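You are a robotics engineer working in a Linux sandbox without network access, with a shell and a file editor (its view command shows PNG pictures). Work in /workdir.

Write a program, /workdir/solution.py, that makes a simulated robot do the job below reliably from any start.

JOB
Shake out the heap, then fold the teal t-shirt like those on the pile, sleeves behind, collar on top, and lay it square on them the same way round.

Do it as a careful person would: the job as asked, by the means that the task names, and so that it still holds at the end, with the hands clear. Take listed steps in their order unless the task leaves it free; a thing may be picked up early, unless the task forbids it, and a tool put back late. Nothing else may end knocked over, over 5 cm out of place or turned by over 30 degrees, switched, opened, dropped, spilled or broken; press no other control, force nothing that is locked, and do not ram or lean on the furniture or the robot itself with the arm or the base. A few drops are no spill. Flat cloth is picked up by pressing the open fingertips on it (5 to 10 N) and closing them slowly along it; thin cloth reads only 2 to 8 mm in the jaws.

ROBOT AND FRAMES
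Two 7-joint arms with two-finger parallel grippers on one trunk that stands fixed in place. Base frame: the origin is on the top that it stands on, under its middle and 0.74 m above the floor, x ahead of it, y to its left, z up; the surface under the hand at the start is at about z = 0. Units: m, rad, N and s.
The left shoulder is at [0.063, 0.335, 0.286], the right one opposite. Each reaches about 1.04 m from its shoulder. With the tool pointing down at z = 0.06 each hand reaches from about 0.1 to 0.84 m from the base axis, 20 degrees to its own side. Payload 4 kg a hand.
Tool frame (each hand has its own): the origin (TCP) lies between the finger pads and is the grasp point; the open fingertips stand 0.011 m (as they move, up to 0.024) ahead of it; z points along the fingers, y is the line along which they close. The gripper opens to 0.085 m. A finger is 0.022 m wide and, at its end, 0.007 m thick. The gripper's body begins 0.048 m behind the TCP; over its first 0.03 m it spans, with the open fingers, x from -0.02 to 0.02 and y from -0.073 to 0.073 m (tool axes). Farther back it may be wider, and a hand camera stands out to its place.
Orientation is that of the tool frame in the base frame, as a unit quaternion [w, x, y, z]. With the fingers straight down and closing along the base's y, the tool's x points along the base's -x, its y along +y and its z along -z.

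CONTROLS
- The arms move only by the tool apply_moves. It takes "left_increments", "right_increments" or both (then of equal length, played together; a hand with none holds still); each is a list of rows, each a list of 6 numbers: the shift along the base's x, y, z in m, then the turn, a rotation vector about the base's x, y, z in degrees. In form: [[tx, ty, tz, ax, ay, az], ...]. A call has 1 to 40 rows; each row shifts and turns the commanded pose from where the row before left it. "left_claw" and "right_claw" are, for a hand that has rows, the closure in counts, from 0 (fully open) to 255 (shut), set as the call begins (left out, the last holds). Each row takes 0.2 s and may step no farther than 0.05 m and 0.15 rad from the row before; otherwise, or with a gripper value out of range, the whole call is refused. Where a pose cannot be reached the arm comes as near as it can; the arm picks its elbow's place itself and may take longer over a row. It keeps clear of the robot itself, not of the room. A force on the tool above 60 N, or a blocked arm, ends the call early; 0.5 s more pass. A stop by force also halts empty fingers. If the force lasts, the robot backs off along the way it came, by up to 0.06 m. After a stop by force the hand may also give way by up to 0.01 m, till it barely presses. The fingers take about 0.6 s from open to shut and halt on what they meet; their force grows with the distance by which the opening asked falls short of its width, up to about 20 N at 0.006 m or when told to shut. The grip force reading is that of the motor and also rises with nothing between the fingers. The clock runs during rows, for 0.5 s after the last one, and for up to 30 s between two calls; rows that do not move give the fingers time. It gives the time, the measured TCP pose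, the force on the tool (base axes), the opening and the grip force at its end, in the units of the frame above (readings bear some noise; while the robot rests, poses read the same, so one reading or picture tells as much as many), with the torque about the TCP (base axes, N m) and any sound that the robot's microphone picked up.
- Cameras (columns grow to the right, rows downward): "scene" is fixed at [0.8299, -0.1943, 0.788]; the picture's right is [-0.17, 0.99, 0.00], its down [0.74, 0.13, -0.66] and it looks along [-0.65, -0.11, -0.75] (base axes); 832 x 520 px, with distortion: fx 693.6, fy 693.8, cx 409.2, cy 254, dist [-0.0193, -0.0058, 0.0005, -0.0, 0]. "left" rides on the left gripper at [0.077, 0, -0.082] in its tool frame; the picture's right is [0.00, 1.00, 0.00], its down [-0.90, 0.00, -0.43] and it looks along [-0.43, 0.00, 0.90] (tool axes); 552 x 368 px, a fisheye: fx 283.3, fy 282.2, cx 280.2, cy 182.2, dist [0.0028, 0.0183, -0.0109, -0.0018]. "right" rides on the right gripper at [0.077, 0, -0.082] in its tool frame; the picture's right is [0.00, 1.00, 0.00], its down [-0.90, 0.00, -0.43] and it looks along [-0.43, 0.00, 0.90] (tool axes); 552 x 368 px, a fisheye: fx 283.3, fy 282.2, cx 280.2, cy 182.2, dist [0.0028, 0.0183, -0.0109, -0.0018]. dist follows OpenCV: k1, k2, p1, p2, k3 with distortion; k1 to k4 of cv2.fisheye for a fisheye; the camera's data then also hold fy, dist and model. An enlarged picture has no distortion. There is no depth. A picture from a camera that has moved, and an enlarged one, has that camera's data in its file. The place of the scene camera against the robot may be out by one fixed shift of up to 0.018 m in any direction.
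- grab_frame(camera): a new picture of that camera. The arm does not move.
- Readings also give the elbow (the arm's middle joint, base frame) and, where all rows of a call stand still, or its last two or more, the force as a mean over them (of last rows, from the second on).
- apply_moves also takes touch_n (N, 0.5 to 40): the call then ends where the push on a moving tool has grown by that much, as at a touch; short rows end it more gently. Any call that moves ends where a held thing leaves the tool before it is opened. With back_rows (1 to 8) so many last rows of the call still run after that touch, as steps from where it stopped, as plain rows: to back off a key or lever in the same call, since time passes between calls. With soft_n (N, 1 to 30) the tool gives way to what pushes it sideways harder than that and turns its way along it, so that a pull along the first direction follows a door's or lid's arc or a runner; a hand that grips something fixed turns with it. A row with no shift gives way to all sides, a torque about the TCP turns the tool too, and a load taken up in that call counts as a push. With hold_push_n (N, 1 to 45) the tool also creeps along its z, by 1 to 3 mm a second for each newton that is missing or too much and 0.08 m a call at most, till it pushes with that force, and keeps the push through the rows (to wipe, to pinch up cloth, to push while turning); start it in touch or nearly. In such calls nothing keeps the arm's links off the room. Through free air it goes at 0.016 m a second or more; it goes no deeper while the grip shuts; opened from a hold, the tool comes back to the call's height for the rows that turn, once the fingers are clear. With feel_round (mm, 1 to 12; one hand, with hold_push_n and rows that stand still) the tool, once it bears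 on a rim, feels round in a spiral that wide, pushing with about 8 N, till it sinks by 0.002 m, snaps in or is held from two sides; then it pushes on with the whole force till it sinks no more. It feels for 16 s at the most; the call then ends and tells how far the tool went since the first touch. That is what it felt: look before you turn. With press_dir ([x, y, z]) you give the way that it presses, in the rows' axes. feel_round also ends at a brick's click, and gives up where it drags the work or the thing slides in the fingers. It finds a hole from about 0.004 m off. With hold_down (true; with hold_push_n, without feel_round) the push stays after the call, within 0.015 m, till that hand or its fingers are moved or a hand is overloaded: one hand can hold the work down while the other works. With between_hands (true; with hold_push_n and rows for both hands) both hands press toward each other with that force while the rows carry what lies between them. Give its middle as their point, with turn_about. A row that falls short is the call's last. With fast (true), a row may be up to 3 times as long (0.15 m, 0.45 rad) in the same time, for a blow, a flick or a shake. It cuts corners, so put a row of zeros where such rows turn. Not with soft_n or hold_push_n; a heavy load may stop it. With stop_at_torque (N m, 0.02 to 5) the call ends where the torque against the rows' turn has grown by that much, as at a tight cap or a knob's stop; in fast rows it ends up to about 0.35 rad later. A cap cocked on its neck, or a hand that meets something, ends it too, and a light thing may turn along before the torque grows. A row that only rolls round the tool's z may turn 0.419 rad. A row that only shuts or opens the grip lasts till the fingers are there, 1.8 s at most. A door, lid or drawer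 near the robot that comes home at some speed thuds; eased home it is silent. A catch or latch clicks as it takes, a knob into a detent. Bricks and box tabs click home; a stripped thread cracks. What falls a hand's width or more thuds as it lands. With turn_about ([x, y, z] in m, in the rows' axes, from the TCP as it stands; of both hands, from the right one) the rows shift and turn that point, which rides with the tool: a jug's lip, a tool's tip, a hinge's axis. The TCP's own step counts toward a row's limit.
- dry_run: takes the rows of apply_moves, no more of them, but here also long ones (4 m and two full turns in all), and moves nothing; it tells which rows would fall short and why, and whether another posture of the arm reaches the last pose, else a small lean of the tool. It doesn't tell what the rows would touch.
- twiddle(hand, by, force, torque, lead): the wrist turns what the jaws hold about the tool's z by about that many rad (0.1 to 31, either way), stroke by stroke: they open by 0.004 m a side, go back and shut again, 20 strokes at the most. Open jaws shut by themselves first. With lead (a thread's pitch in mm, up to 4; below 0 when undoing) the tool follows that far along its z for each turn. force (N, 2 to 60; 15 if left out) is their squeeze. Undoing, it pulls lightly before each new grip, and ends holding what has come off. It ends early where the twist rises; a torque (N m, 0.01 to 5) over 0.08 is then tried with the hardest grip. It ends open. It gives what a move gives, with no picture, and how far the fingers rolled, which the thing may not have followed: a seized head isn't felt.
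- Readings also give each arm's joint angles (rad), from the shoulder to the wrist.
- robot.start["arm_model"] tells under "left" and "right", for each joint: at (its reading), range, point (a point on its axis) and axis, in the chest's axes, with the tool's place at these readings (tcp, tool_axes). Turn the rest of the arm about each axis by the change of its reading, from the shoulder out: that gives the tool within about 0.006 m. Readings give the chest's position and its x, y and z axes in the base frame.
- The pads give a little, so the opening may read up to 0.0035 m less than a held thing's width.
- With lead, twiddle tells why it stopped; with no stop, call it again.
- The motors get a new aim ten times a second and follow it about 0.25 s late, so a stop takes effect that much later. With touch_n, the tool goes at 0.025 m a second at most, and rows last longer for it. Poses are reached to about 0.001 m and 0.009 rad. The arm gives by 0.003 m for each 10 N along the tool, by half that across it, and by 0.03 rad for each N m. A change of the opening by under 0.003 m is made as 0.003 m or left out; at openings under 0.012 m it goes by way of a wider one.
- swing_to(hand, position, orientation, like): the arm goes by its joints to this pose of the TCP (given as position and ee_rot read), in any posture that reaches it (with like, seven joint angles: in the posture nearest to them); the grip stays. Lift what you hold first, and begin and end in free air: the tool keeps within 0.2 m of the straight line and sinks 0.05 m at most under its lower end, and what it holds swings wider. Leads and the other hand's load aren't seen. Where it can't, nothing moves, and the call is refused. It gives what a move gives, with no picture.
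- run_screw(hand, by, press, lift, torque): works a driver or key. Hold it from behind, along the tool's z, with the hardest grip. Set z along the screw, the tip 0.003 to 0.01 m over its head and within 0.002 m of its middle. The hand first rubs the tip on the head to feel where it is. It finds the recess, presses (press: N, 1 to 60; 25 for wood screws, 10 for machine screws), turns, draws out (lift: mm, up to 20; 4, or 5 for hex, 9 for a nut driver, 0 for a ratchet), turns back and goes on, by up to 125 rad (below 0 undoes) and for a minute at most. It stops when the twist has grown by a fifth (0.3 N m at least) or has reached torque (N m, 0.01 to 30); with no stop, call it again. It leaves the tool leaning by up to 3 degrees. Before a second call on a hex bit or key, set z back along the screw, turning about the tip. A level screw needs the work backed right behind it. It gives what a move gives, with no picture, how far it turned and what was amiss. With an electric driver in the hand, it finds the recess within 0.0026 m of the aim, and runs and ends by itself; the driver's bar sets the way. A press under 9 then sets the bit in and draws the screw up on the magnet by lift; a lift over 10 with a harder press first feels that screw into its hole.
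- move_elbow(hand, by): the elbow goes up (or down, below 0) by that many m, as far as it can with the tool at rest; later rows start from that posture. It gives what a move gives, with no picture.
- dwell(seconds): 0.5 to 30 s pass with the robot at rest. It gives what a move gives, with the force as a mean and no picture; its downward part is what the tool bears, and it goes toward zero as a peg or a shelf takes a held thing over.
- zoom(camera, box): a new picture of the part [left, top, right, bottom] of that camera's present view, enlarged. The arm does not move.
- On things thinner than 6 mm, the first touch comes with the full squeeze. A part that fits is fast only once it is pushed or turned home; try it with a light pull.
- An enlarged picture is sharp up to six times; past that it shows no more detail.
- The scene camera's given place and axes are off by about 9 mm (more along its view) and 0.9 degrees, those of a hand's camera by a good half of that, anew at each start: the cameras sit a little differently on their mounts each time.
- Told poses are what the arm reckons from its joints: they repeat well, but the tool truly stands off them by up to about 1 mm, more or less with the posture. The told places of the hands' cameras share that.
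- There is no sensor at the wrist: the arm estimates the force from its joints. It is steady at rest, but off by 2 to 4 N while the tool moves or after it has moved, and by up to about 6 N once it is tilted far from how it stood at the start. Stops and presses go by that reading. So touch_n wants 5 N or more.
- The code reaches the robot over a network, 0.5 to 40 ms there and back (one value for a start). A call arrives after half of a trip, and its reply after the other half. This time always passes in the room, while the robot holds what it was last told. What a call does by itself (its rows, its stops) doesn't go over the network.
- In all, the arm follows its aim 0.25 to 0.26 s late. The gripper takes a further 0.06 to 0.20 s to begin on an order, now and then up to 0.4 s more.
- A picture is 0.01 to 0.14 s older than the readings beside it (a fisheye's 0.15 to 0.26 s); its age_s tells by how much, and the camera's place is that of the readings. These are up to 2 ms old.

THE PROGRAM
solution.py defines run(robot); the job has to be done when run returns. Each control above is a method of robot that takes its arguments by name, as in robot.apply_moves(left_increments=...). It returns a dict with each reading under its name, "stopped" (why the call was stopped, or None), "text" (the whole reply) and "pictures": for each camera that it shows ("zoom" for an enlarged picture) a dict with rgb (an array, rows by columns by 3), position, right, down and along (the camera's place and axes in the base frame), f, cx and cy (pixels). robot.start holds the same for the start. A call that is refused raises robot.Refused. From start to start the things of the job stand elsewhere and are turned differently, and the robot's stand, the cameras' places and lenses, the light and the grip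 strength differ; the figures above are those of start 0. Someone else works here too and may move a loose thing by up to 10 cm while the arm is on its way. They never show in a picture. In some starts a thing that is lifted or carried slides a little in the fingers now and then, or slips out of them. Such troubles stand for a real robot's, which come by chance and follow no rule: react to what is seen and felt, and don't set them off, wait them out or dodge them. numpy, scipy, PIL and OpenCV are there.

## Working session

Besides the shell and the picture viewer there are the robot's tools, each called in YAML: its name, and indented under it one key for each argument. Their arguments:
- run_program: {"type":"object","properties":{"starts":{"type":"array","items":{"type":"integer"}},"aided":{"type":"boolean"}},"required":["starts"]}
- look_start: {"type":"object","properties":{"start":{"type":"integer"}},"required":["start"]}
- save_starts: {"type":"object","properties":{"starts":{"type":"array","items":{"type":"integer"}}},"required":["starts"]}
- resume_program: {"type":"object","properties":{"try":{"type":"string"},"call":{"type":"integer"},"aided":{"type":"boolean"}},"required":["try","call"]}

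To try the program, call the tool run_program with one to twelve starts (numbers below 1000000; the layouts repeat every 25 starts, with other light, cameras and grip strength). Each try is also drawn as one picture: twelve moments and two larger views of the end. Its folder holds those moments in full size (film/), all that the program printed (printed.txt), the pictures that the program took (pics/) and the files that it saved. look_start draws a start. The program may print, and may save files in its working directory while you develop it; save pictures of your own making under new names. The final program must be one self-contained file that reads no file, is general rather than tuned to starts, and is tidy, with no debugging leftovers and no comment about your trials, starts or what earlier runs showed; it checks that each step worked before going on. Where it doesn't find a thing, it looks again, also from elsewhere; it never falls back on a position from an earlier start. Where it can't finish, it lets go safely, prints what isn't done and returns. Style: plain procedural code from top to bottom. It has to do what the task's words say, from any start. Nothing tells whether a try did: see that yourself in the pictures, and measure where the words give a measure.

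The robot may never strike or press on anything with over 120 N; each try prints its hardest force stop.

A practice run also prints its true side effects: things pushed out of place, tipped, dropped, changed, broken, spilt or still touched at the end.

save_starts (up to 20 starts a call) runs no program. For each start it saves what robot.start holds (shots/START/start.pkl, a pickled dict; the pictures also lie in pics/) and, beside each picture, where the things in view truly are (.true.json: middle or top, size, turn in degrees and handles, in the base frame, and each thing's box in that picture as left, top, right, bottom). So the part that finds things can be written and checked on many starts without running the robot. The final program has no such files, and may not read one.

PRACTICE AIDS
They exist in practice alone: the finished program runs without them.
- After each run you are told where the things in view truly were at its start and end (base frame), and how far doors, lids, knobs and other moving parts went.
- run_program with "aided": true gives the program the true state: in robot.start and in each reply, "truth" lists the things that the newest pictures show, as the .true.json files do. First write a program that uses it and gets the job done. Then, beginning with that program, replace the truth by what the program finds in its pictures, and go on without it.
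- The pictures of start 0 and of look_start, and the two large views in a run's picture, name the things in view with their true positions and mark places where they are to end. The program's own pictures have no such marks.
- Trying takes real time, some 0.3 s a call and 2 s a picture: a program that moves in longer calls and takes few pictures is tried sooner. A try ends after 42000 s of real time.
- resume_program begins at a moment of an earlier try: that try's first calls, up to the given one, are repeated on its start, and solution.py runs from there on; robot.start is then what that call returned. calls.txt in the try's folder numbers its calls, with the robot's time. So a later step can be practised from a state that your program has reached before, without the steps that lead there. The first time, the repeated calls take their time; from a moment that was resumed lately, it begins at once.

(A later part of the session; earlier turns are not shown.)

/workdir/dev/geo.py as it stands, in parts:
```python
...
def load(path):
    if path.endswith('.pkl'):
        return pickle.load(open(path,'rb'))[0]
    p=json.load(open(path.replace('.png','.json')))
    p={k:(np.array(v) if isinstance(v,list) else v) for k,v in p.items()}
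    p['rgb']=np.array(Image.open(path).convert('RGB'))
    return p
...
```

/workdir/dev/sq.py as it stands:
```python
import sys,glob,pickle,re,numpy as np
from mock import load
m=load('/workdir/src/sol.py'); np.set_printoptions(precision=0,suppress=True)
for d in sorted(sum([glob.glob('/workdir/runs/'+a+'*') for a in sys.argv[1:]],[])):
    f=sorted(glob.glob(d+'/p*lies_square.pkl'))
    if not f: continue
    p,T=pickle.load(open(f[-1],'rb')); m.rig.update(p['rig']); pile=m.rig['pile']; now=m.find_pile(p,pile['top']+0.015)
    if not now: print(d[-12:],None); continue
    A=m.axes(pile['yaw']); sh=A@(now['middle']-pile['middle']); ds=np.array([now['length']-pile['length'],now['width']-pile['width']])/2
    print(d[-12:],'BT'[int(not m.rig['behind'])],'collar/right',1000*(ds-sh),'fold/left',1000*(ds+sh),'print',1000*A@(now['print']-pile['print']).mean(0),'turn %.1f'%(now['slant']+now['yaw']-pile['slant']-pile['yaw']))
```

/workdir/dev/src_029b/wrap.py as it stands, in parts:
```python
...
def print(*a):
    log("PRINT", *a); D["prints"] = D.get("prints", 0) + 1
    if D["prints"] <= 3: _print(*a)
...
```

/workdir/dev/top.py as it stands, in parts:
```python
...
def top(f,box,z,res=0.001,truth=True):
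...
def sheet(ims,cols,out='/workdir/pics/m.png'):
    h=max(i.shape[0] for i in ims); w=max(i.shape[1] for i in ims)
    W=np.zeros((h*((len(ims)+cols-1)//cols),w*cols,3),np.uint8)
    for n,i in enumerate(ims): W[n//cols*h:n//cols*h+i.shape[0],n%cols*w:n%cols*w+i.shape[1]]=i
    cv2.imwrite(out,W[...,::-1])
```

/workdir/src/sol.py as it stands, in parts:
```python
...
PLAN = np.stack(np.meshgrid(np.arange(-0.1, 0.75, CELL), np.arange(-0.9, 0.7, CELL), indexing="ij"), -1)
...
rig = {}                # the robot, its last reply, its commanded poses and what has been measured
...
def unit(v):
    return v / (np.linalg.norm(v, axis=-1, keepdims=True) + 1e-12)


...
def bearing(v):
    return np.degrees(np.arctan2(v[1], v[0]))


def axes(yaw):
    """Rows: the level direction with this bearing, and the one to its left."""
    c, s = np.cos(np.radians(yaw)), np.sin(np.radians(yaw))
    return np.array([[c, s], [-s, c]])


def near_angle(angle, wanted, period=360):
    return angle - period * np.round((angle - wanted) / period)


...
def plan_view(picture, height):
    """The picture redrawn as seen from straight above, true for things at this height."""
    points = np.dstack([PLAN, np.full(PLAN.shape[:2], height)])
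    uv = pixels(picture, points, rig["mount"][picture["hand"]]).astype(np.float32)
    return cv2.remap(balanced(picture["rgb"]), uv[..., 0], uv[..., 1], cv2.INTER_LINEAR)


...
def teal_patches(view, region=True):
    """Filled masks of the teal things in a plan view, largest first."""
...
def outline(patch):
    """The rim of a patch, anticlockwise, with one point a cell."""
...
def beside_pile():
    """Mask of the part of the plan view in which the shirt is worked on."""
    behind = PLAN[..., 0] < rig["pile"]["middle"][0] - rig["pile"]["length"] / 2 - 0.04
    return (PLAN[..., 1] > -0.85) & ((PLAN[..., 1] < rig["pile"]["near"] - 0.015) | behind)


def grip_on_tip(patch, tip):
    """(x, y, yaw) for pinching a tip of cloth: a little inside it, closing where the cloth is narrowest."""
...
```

```bash
cd /workdir/src; cat b_see.py; cat x9.py; cat x7.py; cat wrap.py; cat build.sh
```

```text
# ---------------------------------------------------------------- seeing

def pixels(picture, points, mount=np.zeros(6)):
    """Where points show in a hand's fisheye picture; mount is the camera's shift and turn on its mount."""
    frame = np.array([picture["right"], picture["down"], picture["along"]])
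    local = ((points - np.array(picture["position"])) @ frame.T - mount[:3]) @ turn(mount[3:])
    radius = np.hypot(local[..., 0], local[..., 1]) + 1e-12
    angle = np.arctan2(radius, local[..., 2])
    bent = angle * np.polyval(np.r_[picture["dist"][::-1], 1], np.minimum(angle, 1.2) ** 2)
    return local[..., :2] * (bent / radius)[..., None] * [picture["f"], picture["fy"]] + [picture["cx"], picture["cy"]]


def take_picture(hand):
    """A picture from a hand's camera, once the arm has come to rest."""
    wait(0.5)
    picture = rig["robot"].grab_frame(camera=hand)["pictures"][hand]
    turned = {name: np.array(picture[name]) @ rig["work"] for name in ("right", "down", "along")}
    return dict(picture, **turned, position=to_work(picture["position"]), hand=hand)


def balanced(rgb):
    """The colours of a picture, scaled so that the bright table top is a neutral grey, overexposed or not."""
    light = rgb.sum(-1) * (rgb.max(-1) < 250)
    white = np.median(rgb[light >= np.percentile(light, 92)], axis=0)
    return (200 * np.minimum(rgb / white, 255 / white.max())).astype(np.float32)


def plan_view(picture, height):
    """The picture redrawn as seen from straight above, true for things at this height."""
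    points = np.dstack([PLAN, np.full(PLAN.shape[:2], height)])
    uv = pixels(picture, points, rig["mount"][picture["hand"]]).astype(np.float32)
    return cv2.remap(balanced(picture["rgb"]), uv[..., 0], uv[..., 1], cv2.INTER_LINEAR)


def disc(radius):
    return cv2.getStructuringElement(cv2.MORPH_ELLIPSE, (2 * round(radius / CELL) + 1,) * 2)


def teal_tint(rgb):
    colour = cv2.GaussianBlur(rgb, (0, 0), 0.7)
    return (colour[..., 1:].min(-1) - colour[..., 0]) / (colour.sum(-1) + 30)


def work_is_behind(picture):
    """Whether the teal things in a picture of the scene lie behind the trunk."""
    teal = (teal_tint(balanced(picture["rgb"])) > 0.06).astype(np.uint8)
    rows, columns = np.nonzero(cv2.morphologyEx(teal, cv2.MORPH_OPEN, np.ones((7, 7))))
    rays = (np.c_[columns - picture["cx"], rows - picture["cy"], 0 * rows + picture["f"]]
            @ [picture["right"], picture["down"], picture["along"]])
    return len(rays) > 0 and np.median(picture["position"][0] - picture["position"][2] * rays[:, 0] / rays[:, 2]) < 0


def teal_patches(view, region=True):
    """Filled masks of the teal things in a plan view, largest first."""
    tint = teal_tint(view)
    teal = tint > 0.27 * np.median(np.r_[tint[tint > 0.07], 0.1])
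    teal = cv2.morphologyEx((teal & region).astype(np.uint8), cv2.MORPH_OPEN, disc(CELL))
    rims = sorted(cv2.findContours(teal, cv2.RETR_EXTERNAL, cv2.CHAIN_APPROX_NONE)[0], key=cv2.contourArea)[::-1]
    return [cv2.drawContours(np.zeros_like(teal), [rim], 0, 1, -1) for rim in rims
            if cv2.contourArea(rim) * CELL ** 2 > 0.002]


def outline(patch):
    """The rim of a patch, anticlockwise, with one point a cell."""
    rim = max(cv2.findContours(patch, cv2.RETR_EXTERNAL, cv2.CHAIN_APPROX_NONE)[0], key=len)[:, 0]
    rim = gaussian_filter1d(PLAN[rim[:, 1], rim[:, 0]], 1.2, axis=0, mode="wrap")
    if cv2.contourArea(rim.astype(np.float32), True) < 0:
        rim = rim[::-1]
    run_of = np.r_[0, np.cumsum(np.linalg.norm(np.diff(rim, axis=0), axis=1))]
    return np.stack([np.interp(np.arange(0, run_of[-1], CELL), run_of, column) for column in rim.T], 1)


def find_print(view, patch):
    """The white chest print on a patch as two points on its long axis, right one first, or None."""
    inside = cv2.erode(patch, disc(0.012)) > 0
    if not inside.any():
        return None
    red = view[..., 0]
    cloth, brightest = np.median(red[inside]), np.percentile(red[inside], 99.7)
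    if brightest < 1.45 * cloth:
        return None
    white = np.clip((red - cloth) / (brightest - cloth) - 0.3, 0, 0.5) * inside
    count, labels = cv2.connectedComponents(cv2.dilate((white > 0.1).astype(np.uint8), disc(0.012)))
    for label in sorted(range(1, count), key=lambda k: -white[labels == k].sum())[:3]:
        points, weights = PLAN[labels == label], white[labels == label]
        middle = np.average(points, axis=0, weights=weights)
        spread, directions = np.linalg.eigh(np.cov(points.T, aweights=weights, bias=True))
        if 0.006 ** 2 < spread[0] < 0.024 ** 2 and 0.028 ** 2 < spread[1] < 0.055 ** 2:
            arm = directions[:, 1] * np.sqrt(spread[1]) * (1 if directions[1, 1] > 0 else -1)
            return np.array([middle - arm, middle + arm])
    return None


def find_pile(picture, height):
    """The teal oblong with a print on it: its middle, yaw (from collar to fold), length, width and print."""
    view = plan_view(picture, height)
    for patch in teal_patches(view):
        rim, mark = outline(patch), find_print(view, patch)
        _, sides, angle = cv2.minAreaRect(rim.astype(np.float32))
        if mark is None or patch.sum() * CELL ** 2 < 0.8 * np.prod(sides) or not 0.2 < min(sides) <= max(sides) < 0.45:
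            continue
        yaw = near_angle(angle, bearing(mark[1] - mark[0]) - 90, 90)
        along, across = axes(yaw) @ (rim - mark.mean(0)).T
        left, right = (np.median(across[(abs(along) < 0.12) & (across * side > 0)]) for side in (1, -1))
        collar, fold = along.min(), np.median(along[(abs(across) < 0.1) & (along > 0)])
        middle = mark.mean(0) + np.array([collar + fold, left + right]) / 2 @ axes(yaw)
        return {"middle": middle, "yaw": yaw, "length": fold - collar, "width": left - right, "top": height,
                "print": mark, "slant": bearing(mark[1] - mark[0]) - yaw, "near": rim[:, 1].min()}
    return None


def true_up_camera(pictures, height):
    """Fit the right camera's seat to views of the pile's print from all round; gives the pile's height."""
    seen = []
    for picture in pictures:
        view = plan_view(picture, height)
        for patch in teal_patches(view):
            mark = find_print(view, patch)
            if mark is not None and np.linalg.norm(mark - rig["pile"]["print"], axis=1).max() < 0.05:
                seen.append((picture, pixels(picture, np.c_[mark, [height] * 2])))
    if len(seen) < 4:
        return None

    def misfit(x):
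        mark = np.c_[x[6:10].reshape(2, 2), [x[10]] * 2]
        off = np.array([pixels(picture, mark, x[:6]) - uv for picture, uv in seen])
        return np.r_[off.mean(1).ravel() / 0.4, (off[:, 1] - off[:, 0]).ravel() / 1.5, x[:3] / 0.004, x[3:6] / 0.008]

    fit = least_squares(misfit, np.r_[np.zeros(6), rig["pile"]["print"].ravel(), height], x_scale=0.01)
    if np.abs(fit.fun).max() > 5:
        return None
    rig["mount"]["right"] = fit.x[:6]
    return fit.x[10]


def find_table_edge(picture):
    """x of the table's far edge: where its bright top ends, beside the pile."""
    x, y = PLAN[:, 0, 0], PLAN[0, :, 1]
    red = plan_view(picture, 0)[:, (y < rig["pile"]["near"] - 0.03) & (y > -0.65), 0]
    light = np.percentile(red, 60, axis=1)
    in_view = np.roll(red.min(1) > 0, -5) & (x > rig["pile"]["middle"][0] + 0.05)
    return x[np.argmin(gaussian_filter1d(light, 1.5, order=1) * in_view)]


def beside_pile():
    """Mask of the part of the plan view in which the shirt is worked on."""
    behind = PLAN[..., 0] < rig["pile"]["middle"][0] - rig["pile"]["length"] / 2 - 0.04
    return (PLAN[..., 1] > -0.85) & ((PLAN[..., 1] < rig["pile"]["near"] - 0.015) | behind)


def grip_on_tip(patch, tip):
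    """(x, y, yaw) for pinching a tip of cloth: a little inside it, closing where the cloth is narrowest."""
    cloth = PLAN[patch > 0]
    spot = cloth[np.linalg.norm(cloth - tip, axis=1) < 0.042].mean(0)
    near = cloth[np.linalg.norm(cloth - spot, axis=1) < 0.06] - spot
    yaw = min(range(0, 180, 10), key=lambda a: np.exp(-(near @ axes(a)[0] / 0.02) ** 2).sum())
    return spot[0], spot[1], yaw


def find_tip(patch, toward, missed):
    """The point of a patch that stands out farthest, the more so toward a side, among those that a hand can get at
    and away from those where a pinch has just missed."""
    free = (PLAN[..., 0] < rig["edge"] - 0.015) & (PLAN[..., 1] < rig["pile"]["near"] - 0.04) & (PLAN[..., 1] > -0.73)
    ahead = (PLAN - rig["origin"][:2]) @ rig["work"][0, :2]
    free &= ahead < 0 if rig["behind"] else ahead > 0.1
    feet = [(rig["origin"], 0.15), (to_work([-0.11, 0, 0]), 0.09)] + [(p, 0.17) for p in rig["shoulder"].values()]
    for place, room in feet + [(tip, 0.015 * 2 ** i) for i, tip in enumerate(missed)]:
        free &= np.linalg.norm(PLAN - place[:2], axis=-1) > min(room, 0.17)
    score = np.linalg.norm(PLAN - PLAN[patch > 0].mean(0) + toward, axis=-1) * patch * free
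    return PLAN.reshape(-1, 2)[score.argmax()] if score.any() else None


def find_yoke(rim, reach=5):
    """Indices of the two collar tips on an outline that shows the neck and both shoulders, or None.
    reach is how many points of HALF_YOKE beyond the neck have to match on each side."""
    count = len(rim)
    before, after = unit(rim - np.roll(rim, 7, 0)), unit(np.roll(rim, -7, 0) - rim)
    bend = np.arctan2(before[:, 0] * after[:, 1] - before[:, 1] * after[:, 0], (before * after).sum(1))
    tips = np.flatnonzero((bend > 0.5) & (bend >= np.max([np.roll(bend, k) for k in range(-6, 7)], axis=0)))
    half = HALF_YOKE[:reach + 1]
    shape = np.vstack([half[::-1] * [-1, 1], [[0, 0.019]], half]) @ [1, 1j]
    steps = np.round(np.array([0, 0.03, 0.07, 0.11, SHOULDER])[:reach] / CELL).astype(int)
    best, least = None, 0.0026 * reach
    for a in tips:
        for b in a + (tips - a) % count:
            if not 0.13 < (b - a) * CELL < 0.21:
                continue
            points = rim[np.r_[a - steps[::-1], a + (b - a) * np.arange(1, 4) // 4, b + steps] % count] @ [1, 1j]
            points, model = points - points.mean(), shape - shape.mean()
            points = points * np.exp(-1j * np.angle(points @ model.conj()))
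            dip = (points[reach + 1] - (points[reach - 1] + points[reach + 3]) / 2).imag
            misfit = np.sqrt(np.mean(np.abs(points - model) ** 2))
            if dip > 0.008 and misfit < least:
                best, least = (a, b), misfit
    return best


def along_shoulders(view, patch, distance, inset=0.0):
    """(x, y, yaw) inside the outline at this distance from either collar tip, or None where the neck doesn't show.
    The wearer's left side comes first."""
    rim = outline(patch)
    yoke = find_yoke(rim)
    if yoke is None:
        return None
    spots = []
    for i in (yoke[0] - round(distance / CELL), yoke[1] + round(distance / CELL)):
        yaw = bearing(rim[(i + 12) % len(rim)] - rim[(i - 12) % len(rim)])
        spots.append(np.r_[rim[i % len(rim)] + inset * axes(yaw)[1], yaw])
    collar = rim[np.array(yoke) % len(rim)]
    chest = collar.mean(0) + 0.17 * axes(bearing(collar[1] - collar[0]))[1]
    red = view[(np.linalg.norm(PLAN - chest, axis=-1) < 0.07) & (cv2.erode(patch, disc(0.012)) > 0), 0]
    front_up = (red > 1.6 * np.median(view[patch > 0, 0])).sum() > 60
    return spots if front_up else spots[::-1]


def find_shoulders(view, patch, deeper):
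    """Each hand's (x, y, yaw) for pinching a shoulder so that the shirt will hang facing along x, or None."""
    spots = along_shoulders(view, patch, SHOULDER, 0.01 + deeper / 2)
    if spots is None:
        return None
    lead, other = rig["lead"], OTHER[rig["lead"]]
    line = (spots[1] - spots[0])[:2]
    crossed = unit(line) @ unit(rig["shoulder"][other] - rig["shoulder"][lead])[:2] < 0.6
    if crossed or max(spots[0][0], spots[1][0]) > rig["edge"] - 0.02:
        return None
    return {hand: (x, y, near_angle(yaw, bearing(line), 180)) for hand, (x, y, yaw) in zip((lead, other), spots)}


def find_half_fold(view, patch):
    """A shirt lying front up with its lower half under it: middle of the fold, yaw toward it and length."""
    mark = find_print(view, patch)
    if mark is None:
        return None
    rim, chest = outline(patch), mark.mean(0)
    yaw = bearing(mark[1] - mark[0]) - rig["pile"]["slant"]
    along, across = axes(yaw) @ (rim - chest).T
    on_fold = (along > 0) & (abs(across) < 0.15)
    slope, depth = np.polyfit(across[on_fold], along[on_fold], 1)
    bow = np.abs(along[on_fold] - depth - slope * across[on_fold]).max()
    if abs(yaw) > 20 or bow > 0.015 or min(across.max(), -across.min()) < 0.19:
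        return None
    yaw -= np.degrees(np.arctan(slope)) / 2
    collar = np.array([-PRINT_DEPTH, 0])
    yoke = find_yoke(rim, 2)
    if yoke is not None:
        seen = axes(yaw) @ (rim[np.array(yoke) % len(rim)].mean(0) - chest)
        collar = seen if np.linalg.norm(seen - collar) < 0.025 else collar
    return {"fold": chest + np.array([depth, collar[1] / 2]) @ axes(yaw), "yaw": yaw, "length": depth - collar[0],
            "skew": slope}


def find_overhang(picture):
    """The same for a half-folded shirt lying across the pile, from its print and the side that is on the table."""
    pile = rig["pile"]
    view = plan_view(picture, pile["top"])
    whole, beside = teal_patches(view), teal_patches(plan_view(picture, 0.004), PLAN[..., 1] < pile["near"] - 0.03)
    mark = find_print(view, whole[0]) if whole and beside else None
    if mark is None:
        return None
    yaw = bearing(mark[1] - mark[0]) - pile["slant"]
    along, across = axes(yaw) @ (outline(beside[0]) - mark.mean(0)).T
    on_fold, on_side = along > along.max() - 0.02, (abs(along - along.max() + 0.06) < 0.03) & (across < -0.17)
    if abs(yaw) > 20 or not on_side.any():
        return None
    depth, middle = np.median(along[on_fold]), np.median(across[on_side]) + SHIRT_WIDTH / 2
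    return {"fold": mark.mean(0) + np.array([depth, middle]) @ axes(yaw), "yaw": yaw, "skew": 0,
            "length": depth + PRINT_DEPTH + EASE / 2}
VAR = [((0.68, -0.15), 0.8, -80), ((0.52, -0.13), 0.84, 0), ((0.52, -0.13), 0.84, -70), ((0.52, -0.13), 0.84, -125), ((0.52, -0.13), 0.84, 100)]
def trail(v, z=0.63):
    hand, other = rig["lead"], OTHER[rig["lead"]]
    landing, z0, spin = VAR[v]; landing = np.array(landing)
    hold = np.array((0.29, rig["pile"]["near"] - 0.08)); watching = at(0.62, -0.3, 0.28, -30, lean=-20)
    def pt(p, z, lean):
        c, s = axes(spin)[0]
        return at(*p, z, outward(hand, p) + spin, lean * c, 1, lean * s)
    move({hand: [pt(landing, z0, 75)]}, 0.3); untwist([hand], 0.5); wait(1.0)
    move({hand: [pt(landing + 0.2 * unit(hold - landing), z + 0.02, 30), pt(hold, z, 10)], other: [parked(other), watching]}, 0.24, {other: OPEN})
    D["tag"] = f"v{v}"
    return take_picture(other), hold, unit(watching[:2] - hold), bearing(landing - hold)
def experiment(robot):
    global take_lowest_corner
    D["limit"] = 345; S = {"first": True}; _t = take_lowest_corner
    k = [1302, 1303, 1306, 1318, 1327, 1328, 1331, 1343, 1352, 1353, 1368, 1393, 2].index(D["start"])
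    order = [(k + i) % 5 for i in range(5)]; last = [2, 3, 1][k % 3]
    order = [v for i, v in enumerate(order) if v != last or i == 0][:4] + [last]
    def take_lowest_corner():
        if not S["first"]: raise Stop()
        S["first"] = False; log("ORDER", order)
        for i, v in enumerate(order):
            if i: shake()
            picture, hold, way, drag = trail(v)
        patches = teal_patches(plan_view(picture, 0.008), beside_pile() & (PLAN[..., 0] < rig["edge"] - 0.01))
        rim = np.vstack([outline(patch) for patch in patches]); tip = rim[np.argmax(rim @ way)]
        x, y, yaw = grip_on_tip(sum(patches), tip)
        pinch({"left": (x, y, drag + np.clip(near_angle(yaw - drag, 0, 180), 0, 40))}, 0.065, 0.001)
        return min(0.63 + (tip - hold) @ axes(drag)[0] - 0.08, 0.72)
    _run(robot)
def experiment(robot):
    D["limit"] = 330
    _run(robot)


# ======================= dev wrapper =======================
import os, time, pickle, inspect
np.set_printoptions(precision=3, suppress=True, linewidth=220, legacy="1.25")
_run = run
D = dict(n=0, calls=0, t0=time.time(), limit=1e9)
class Stop(Exception): pass
def log(*a):
    with open("log.txt", "a") as f: _print(*a, file=f)
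_print = print
def print(*a):
    log("PRINT", *a); D["prints"] = D.get("prints", 0) + 1
    if D["prints"] <= 3: _print(*a)
def short(v):
    if isinstance(v, dict): return {k: short(x) for k, x in v.items()} if "rgb" not in v else "pic"
    if isinstance(v, np.ndarray): return np.round(v, 4).tolist() if v.size < 20 else "arr"
    if isinstance(v, (list, tuple)): return [short(x) for x in v]
    if isinstance(v, (float, np.floating)): return round(float(v), 4)
    return v
class Proxy:
    def __init__(s, r):
        s.r = r; s.Refused = r.Refused; s.start = r.start
        if "arm_model" not in s.start:
            z = pickle.load(open("/workdir/shots/0/start.pkl", "rb")); s.start = {**z, **s.start}
    def __getattr__(s, name):
        def f(**k):
            try: r = getattr(s.r, name)(**k)
            except s.Refused as e:
                log("   !! refused", name, e); raise
            D["calls"] += 1
            with open("trace.pkl", "ab") as o: pickle.dump((name, k, {x: r[x] for x in r if x not in ("pictures", "truth")}), o)
            who = [x.function for x in inspect.stack(0)[1:] if x.function not in ("play", "follow", "move", "f", "g", "take_picture", "look_beside")][:2]
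            if name == "grab_frame":
                D["n"] += 1; cam = k["camera"]; tag = f"p{D['n']:03d}_{cam}_{D.pop('tag', None) or who[-1]}"
                p = r["pictures"][cam]; p = dict(p, hand=cam, mount=rig["mount"].get(cam), position=to_work(p["position"]), **{n: np.array(p[n]) @ rig["work"] for n in ("right", "down", "along")})
                p["rig"] = {n: v for n, v in rig.items() if n not in ("robot", "reply")}
                T = [dict(t, **{n: np.round(to_work(np.c_[t[n], np.zeros(len(t[n]))] if np.shape(t[n])[-1] == 2 else t[n]), 3).tolist() for n in ("own_corners", "neck", "centre", "corners") if n in t}, **({"yaw": (t["yaw"] - bearing(rig["work"][:, 0])) % 180} if t.get("yaw") is not None else {})) for t in r.get("truth") or []]
                pickle.dump((p, T), open(tag + ".pkl", "wb"))
                log("  ", tag, "call", D["calls"])
            else:
                log(f"[{time.time()-D['t0']:.0f}s t={r['t']:.1f} c{D['calls']}] {'' if name == 'apply_moves' else name} {'<'.join(who)}", *[f"| {h[0]} {to_work(r[h+'_position'])} F{np.round(r[h+'_ft_force']).astype(int)} g{r[h+'_finger_gap']*1000:.1f}/{r[h+'_gripper_force']:.0f} q{np.round(r[h+'_joint angles'],1)}" for h in HANDS])
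                if r["stopped"]: log("   !! stopped", r["stopped"])
                for key in r:
                    if "reach" in key or "sound" in key or "slid" in key: log("   !!", key, r[key])
                if r["t"] > D["limit"]: raise Stop()
            return r
        return f
def traced(name):
    fn = globals()[name]
    def g(*a, **k):
        r = fn(*a, **k); log("  ->", name, short(r)); return r
    globals()[name] = g
def snap(tag, *cams):
    for c in cams: D["tag"] = tag; rig["robot"].grab_frame(camera=c)
def run(robot):
    D["start"] = int(os.getcwd().split("start")[-1].split("_")[0])
    for n in ("find_pile", "true_up_camera", "find_table_edge", "find_tip", "grip_on_tip", "find_shoulders", "find_half_fold", "find_overhang", "take_lowest_corner", "lies_square"):
        if n in globals(): traced(n)
    try:
        experiment(Proxy(robot))
    except Stop:
        print("dev time limit")
    log("mount", rig["mount"]["right"])
#!/bin/bash
cd /workdir/src; cat a_motion.py b_see.py c_job.py > sol.py
if [ -n "$1" ]; then cat sol.py wrap.py $1 > ../solution.py; else cp sol.py ../solution.py; fi
```

```bash
cd /workdir/dev; (timeout 250 python hsk.py 031; timeout 100 python edges.py 031; timeout 100 python sq.py 031) 2>&1 | tail -50
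```

```text
31_start1302 yaw -0.4 fold [ 207. -154.  165.  180.] hem [-36. -83. 157. 154.] neck [-38. -38.] len 417
31_start1306 yaw -0.5 fold [ 150. -230.  123.  237.] hem [-150. -228. -144.  215.] neck [-184.    6.] len 355
31_start1318 yaw  0.5 fold [ 141. -236.  146.  232.] hem [-160. -226. -143.  204.] neck [-195.    9.] len 351
31_start1327 yaw 12.1 fold [ 155. -231.  209.   86.] hem [-84. -87. 137. 108.] neck [-82. -30.] len 372
31_start1327 yaw 10.4 fold [ 169. -205.  218.  100.] hem [-74. -73. 144. 125.] neck [-81. -35.] len 388
31_start1328 yaw -2.7 fold [ 133. -222.  152.  248.] hem [-127. -151. -127.  207.] neck [-184.    8.] len 368
Traceback (most recent call last):
  File "/workdir/dev/hsk.py", line 12, in <module>
    s=s[0]; pile=m.rig['pile']; v=m.plan_view(p,pile['top']+0.005 if m.rig['behind'] else 0.008); mk=m.find_print(v,m.teal_patches(v)[0]); yaw=m.bearing(mk[1]-mk[0])-pile['slant']
                                                                                                                                                         ~~^^^
TypeError: 'NoneType' object is not subscriptable
31_start1306 collar -45 fold  -5 right  -5 left  -1 yaw -2.5 top 0.089 neck [-164.   -4.] half 355 0.000 ['True']
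31_start1318 collar -41 fold   8 right  -8 left  -4 yaw -0.9 top 0.078 neck [-165.   12.] half 350 0.000 ['True']
31_start1328 collar -35 fold  -1 right -12 left  -8 yaw -2.3 top 0.089 neck [-175.   -6.] half 367 0.000 ['True']
31_start1393 collar -29 fold   0 right -11 left  -7 yaw -1.6 top 0.073 neck [-176.  -11.] half 350 0.000 ['True']
[-38.   0. -10.  -5.] [6. 5. 3. 3.] [0.286, 0.372, 0.02] {'name': 'teal t-shirt', 'centre': [0.407, 0.14, 0.051], 'top_z': 0.073, 'lies_open': 0.29, 'neck': [0.216, 0.127, 0.042]}
31_start1306 B collar/right [5. 7.] fold/left [10. 12.] print [ 6. -7.] turn 1.4
31_start1318 B collar/right [-2.  7.] fold/left [15. 14.] print [12.  1.] turn -2.6
31_start1328 B collar/right [6. 2.] fold/left [11. 14.] print [ -0. -18.] turn -1.3
31_start1393 B collar/right [19.  6.] fold/left [9. 7.] print [-2.  1.] turn 3.9
```

```bash
cd /workdir/dev; cat run1.py | head -40; cat raw.py; for s in 1302 1327 1331 1368; do ls ../runs/031_start$s/*.pkl | xargs -n1 basename | tr '\n' ' '; echo; done
```

```text
"""all pictures of a run after the survey, in plan view"""
import sys,glob,re; sys.path.insert(0,'/workdir/dev')
from top import *
ims=[]; res=float(sys.argv[1]); cols=int(sys.argv[2])
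for a in sys.argv[3:]:
    name,*lim=a.split(':'); lo,hi=(int(lim[0]),int(lim[1])) if lim else (7,99)
    d=glob.glob('/workdir/runs/'+name)[0]; L=open(d+'/log.txt').read().split('\n'); idx=[i for i,l in enumerate(L) if re.match(r'\s+p\d+_',l)]
    for i,j in zip(idx,idx[1:]+[len(L)]):
        tag=L[i].split()[0]; g=[eval(l.split('grip_on_tip')[1]) for l in L[i:j] if '-> grip_on_tip' in l]
        if not lo<=int(tag[1:4])<=hi or (tag.endswith(('shake_out','heap','pile','survey')) and not g): continue
        box=(-0.02,0.64,-0.76,0.1); im=top(f'{d}/{tag}.pkl',box,0.006,res); px=lambda q:(int(round((q[1]-box[2])/res)),int(round((q[0]-box[0])/res)))
        for x,y,yaw in g: cv2.circle(im,px((x,y)),3,(255,0,255),-1)
        ims.append(im)
sheet(ims,cols)
import sys,glob,pickle; sys.path.insert(0,'/workdir/dev')
from top import *
cols,w=int(sys.argv[1]),int(sys.argv[2]); ims=[]
for a in sys.argv[3:]:
    for f in sorted(glob.glob('/workdir/runs/'+a+'*.pkl')):
        p,T=pickle.load(open(f,'rb')); im=p['rgb']
        im=cv2.resize(np.clip(255*(im/255.)**0.75,0,255).astype(np.uint8),(w,int(w*im.shape[0]/im.shape[1])),interpolation=cv2.INTER_AREA)
        cv2.putText(im,'/'.join(f.split('/')[-2:])[:-4],(3,12),0,0.4,(255,0,0)); ims.append(im)
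sheet(ims,cols)
p001_right_measure_pile.pkl p002_right_measure_pile.pkl p003_right_run.pkl p004_right_run.pkl p005_right_run.pkl p006_right_run.pkl p007_right_survey.pkl p008_right_look_at_heap.pkl p009_left_v0.pkl p010_left_v1.pkl p011_left_v3.pkl p012_left_v4.pkl p013_left_v2.pkl p014_right_next_step.pkl p015_right_next_step.pkl trace.pkl 
p001_right_measure_pile.pkl p002_right_measure_pile.pkl p003_right_run.pkl p004_right_run.pkl p005_right_run.pkl p006_right_run.pkl p007_right_survey.pkl p008_right_look_at_heap.pkl p009_left_v4.pkl p010_left_v0.pkl p011_left_v1.pkl p012_left_v2.pkl p013_left_v3.pkl p014_right_next_step.pkl p015_right_next_step.pkl p016_right_next_step.pkl trace.pkl 
p001_right_measure_pile.pkl p002_right_measure_pile.pkl p003_right_run.pkl p004_right_run.pkl p005_right_run.pkl p006_right_run.pkl p007_right_survey.pkl p008_right_look_at_heap.pkl p009_left_v1.pkl p010_left_v3.pkl p011_left_v4.pkl p012_left_v0.pkl p013_left_v2.pkl p014_right_next_step.pkl p015_right_next_step.pkl trace.pkl 
p001_right_measure_pile.pkl p002_right_measure_pile.pkl p003_right_run.pkl p004_right_run.pkl p005_right_run.pkl p006_right_run.pkl p007_right_survey.pkl p008_right_look_at_heap.pkl p009_left_v0.pkl p010_left_v1.pkl p011_left_v2.pkl p012_left_v4.pkl p013_left_v3.pkl p014_right_next_step.pkl p015_right_next_step.pkl trace.pkl 
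```

```bash
cd /workdir/dev; python raw.py 4 400 031_start1302/p014 031_start1302/p015 031_start1327/p014 031_start1327/p015 031_start1331/p014 031_start1331/p015 031_start1368/p014 031_start1368/p015 031_start1306/p014 031_start1306/p015 031_start1318/p014 031_start1318/p015
```

```text
(no output)
```

View /workdir/pics/m.png

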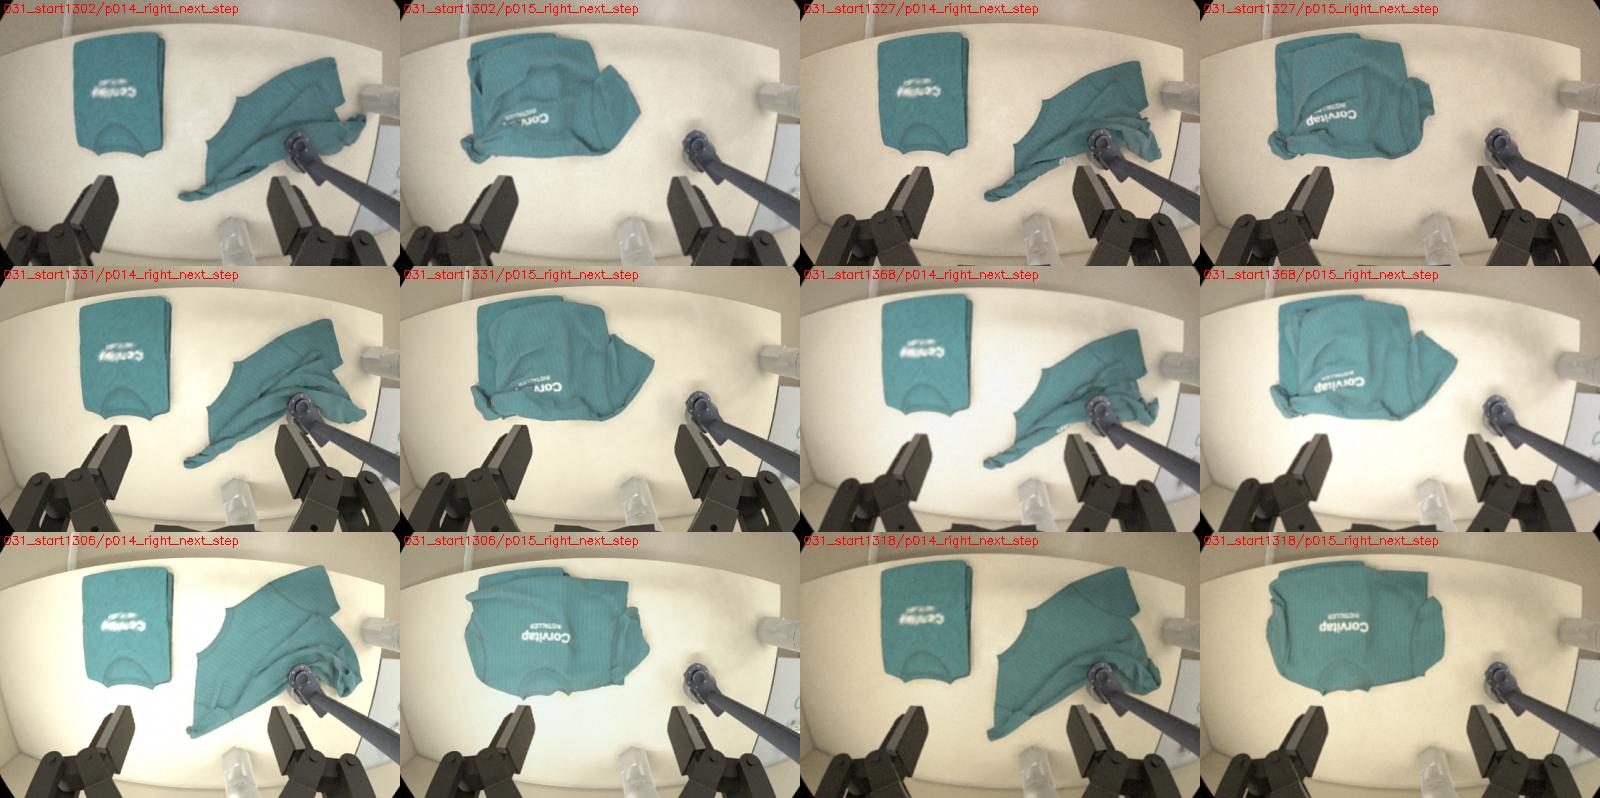

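```bash
cd /workdir/dev; cat top.py; cat tr4.py; cat names.py
```

```text
import sys,pickle
sys.path.insert(0,'/workdir/dev')
from l1 import *
def top(f,box,z,res=0.001,truth=True):
    p,T=pickle.load(open(f,'rb'))
    im=ortho(p,*box,z=z,res=res)
    im=np.ascontiguousarray(np.clip(255*(im/255.)**0.75,0,255).astype(np.uint8))
    px=lambda q:(int(round((q[1]-box[2])/res)),int(round((q[0]-box[0])/res)))
    for x in np.arange(np.ceil(box[0]*10)/10,box[1],0.1):
        cv2.putText(im,'%.1f'%x,(2,px((x,0))[1]),0,0.4,(255,0,0))
        for y in np.arange(np.ceil(box[2]*10)/10,box[3],0.1):
            cv2.drawMarker(im,px((x,y)),(255,0,0),cv2.MARKER_CROSS,5); cv2.putText(im,'%.1f'%y,(px((0,y))[0],12),0,0.4,(255,0,0))
    for t in (T or []) if truth else []:
        if 'own_corners' in t:
            for i,q in enumerate(t['own_corners']+[t['neck']]): cv2.putText(im,'hhssn'[i],px(q),0,0.5,(255,255,0)); cv2.circle(im,px(q),2,(255,255,0),-1)
        elif t['centre'][2]>0.02:
            R=RZ(t['yaw'])[:2,:2]
            c=[px(V(*t['centre'][:2])+R@V(a*t['size'][0]/2,b*t['size'][1]/2)) for a,b in((1,1),(1,-1),(-1,-1),(-1,1))]
            cv2.polylines(im,[np.array(c)],True,(255,0,255))
    cv2.putText(im,'/'.join(f.split('/')[-2:])[:-4],(30,im.shape[0]-6),0,0.45,(255,0,0))
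    return im
def sheet(ims,cols,out='/workdir/pics/m.png'):
    h=max(i.shape[0] for i in ims); w=max(i.shape[1] for i in ims)
    W=np.zeros((h*((len(ims)+cols-1)//cols),w*cols,3),np.uint8)
    for n,i in enumerate(ims): W[n//cols*h:n//cols*h+i.shape[0],n%cols*w:n%cols*w+i.shape[1]]=i
    cv2.imwrite(out,W[...,::-1])
import sys,glob,re,pickle,os; sys.path.insert(0,'/workdir/dev')
from top import *
np.set_printoptions(precision=2,suppress=True,linewidth=200)
out={}; ims={}
for d in sorted(glob.glob('/workdir/runs/'+sys.argv[1]+'*')):
    for n,f in enumerate(sorted(glob.glob(d+'/p*_v?.pkl'))):
        p,T=pickle.load(open(f,'rb')); rig=p['rig']; t=[t for t in T if 'own_corners' in t]
        tcp,F=rig['aim'][rig['lead']]; tip=tcp+0.024*F[:,2]
        u=np.array([0.68,-0.15])-tip[:2]; u/=np.linalg.norm(u); R=np.array([u,[-u[1],u[0]]])
        C=np.array(t[0]['own_corners']+[t[0]['neck']]); L=(C[:,:2]-tip[:2])@R.T
        out.setdefault(f[-5],[]).append('%s #%d h%s z%.2f s%s z%.2f n%s nz %.2f sep %.2f'%(d[-4:],n,L[0],C[0,2],L[3],C[3,2],L[4],tip[2]-C[4,2],L[0,0]-L[3,0]))
        im=cv2.resize(np.clip(255*(p['rgb'][150:368,190:370]/255.)**0.6,0,255).astype(np.uint8),None,fx=0.8,fy=0.8,interpolation=cv2.INTER_AREA); cv2.putText(im,'v%s %s #%d'%(f[-5],d[-4:],n),(3,12),0,0.4,(255,0,0)); ims.setdefault(f[-5],[]).append(im)
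for k in sorted(out): print('V',k); print(*out[k],sep='\n')
N=max(map(len,ims.values())); sheet(sum([ims[k]+[0*im]*(N-len(ims[k])) for k in sorted(ims)],[]),N)
import sys, dis, builtins, importlib.util, types, ast
p=sys.argv[1] if len(sys.argv)>1 else '/workdir/solution.py'
sp=importlib.util.spec_from_file_location('s',p); m=importlib.util.module_from_spec(sp); sp.loader.exec_module(m)
used=set()
def walk(c):
    for i in dis.get_instructions(c):
        if i.opname in('LOAD_GLOBAL','LOAD_NAME'):
            used.add(i.argval)
            if not hasattr(m,i.argval) and not hasattr(builtins,i.argval): print('UNDEFINED',i.argval,'in',c.co_name)
    for k in c.co_consts:
        if isinstance(k,types.CodeType): walk(k)
src=open(p).read(); walk(compile(src,p,'exec'))
print('unused:',[n for n in vars(m) if n not in used and not n.startswith('__') and n!='run'])
import inspect
for n in ast.walk(ast.parse(src)):
    if isinstance(n,ast.Call) and isinstance(n.func,ast.Name) and isinstance(getattr(m,n.func.id,None),types.FunctionType) and not any(isinstance(a,ast.Starred) for a in n.args) and all(k.arg for k in n.keywords):
        try: inspect.signature(getattr(m,n.func.id)).bind(*n.args,**{k.arg:0 for k in n.keywords})
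        except TypeError as e: print('BAD CALL',n.func.id,n.lineno,e)
```

```bash
cd /workdir/dev; cat > tr5.py <<'EOF'
import sys,glob,re,pickle,os,importlib.util; sys.path.insert(0,'/workdir/dev')
from top import *
sp=importlib.util.spec_from_file_location('s','/workdir/src/sol.py'); m=importlib.util.module_from_spec(sp); sp.loader.exec_module(m)
ims=[]
for f in sorted(glob.glob('/workdir/runs/'+sys.argv[1])):
    p,T=pickle.load(open(f,'rb')); m.rig.clear(); m.rig.update(p['rig']); rig=m.rig
    hold=np.array((0.29,rig['pile']['near']-0.08)); way=m.unit(np.array([0.62,-0.3])-hold)
    patches=m.teal_patches(m.plan_view(p,0.008),m.beside_pile()&(m.PLAN[...,0]<rig['edge']-0.01))
    rim=np.vstack([m.outline(q) for q in patches]); tip=rim[np.argmax(rim@way)]; x,y,yaw=m.grip_on_tip(sum(patches),tip)
    box=(0.2,0.62,-0.4,0.1); res=0.0013; im=top(f,box,0.008,res); px=lambda q:(int(round((q[1]-box[2])/res)),int(round((q[0]-box[0])/res)))
    cv2.line(im,px(np.array([x,y])+0.0325*m.axes(yaw)[1]),px(np.array([x,y])-0.0325*m.axes(yaw)[1]),(255,0,255),2); cv2.circle(im,px(hold),4,(0,0,255),-1)
    print(f.split('/')[-2],'tip %.3f along-drag %.3f yaw %d'%((tip-hold)@way,(tip-hold)@m.unit(np.array([0.52,-0.13])-hold),m.near_angle(yaw,0,180)),'bearing %d'%m.bearing(tip-hold),np.round([x,y],3))
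    ims.append(im)
sheet(ims,4)
EOF
python tr5.py '031*/p*_v4.pkl'
```

```text
031_start1302 tip 0.222 along-drag 0.203 yaw -20 bearing -39 [ 0.44  -0.205]
031_start1303 tip 0.225 along-drag 0.214 yaw -20 bearing -36 [ 0.449 -0.177]
031_start1306 tip 0.180 along-drag 0.168 yaw 10 bearing -33 [ 0.423 -0.166]
031_start1318 tip 0.168 along-drag 0.144 yaw -10 bearing -44 [ 0.389 -0.198]
031_start1327 tip 0.173 along-drag 0.149 yaw -20 bearing -48 [ 0.388 -0.192]
031_start1328 tip 0.236 along-drag 0.228 yaw -10 bearing -35 [ 0.463 -0.177]
031_start1331 tip 0.207 along-drag 0.191 yaw 10 bearing -35 [ 0.436 -0.194]
031_start1343 tip 0.159 along-drag 0.145 yaw 0 bearing -37 [ 0.396 -0.171]
031_start1352 tip 0.145 along-drag 0.116 yaw -30 bearing -56 [ 0.362 -0.183]
031_start1353 tip 0.216 along-drag 0.202 yaw -10 bearing -40 [ 0.434 -0.183]
031_start1368 tip 0.184 along-drag 0.165 yaw -10 bearing -38 [ 0.414 -0.187]
031_start1393 tip 0.208 along-drag 0.190 yaw -20 bearing -35 [ 0.438 -0.193]
```

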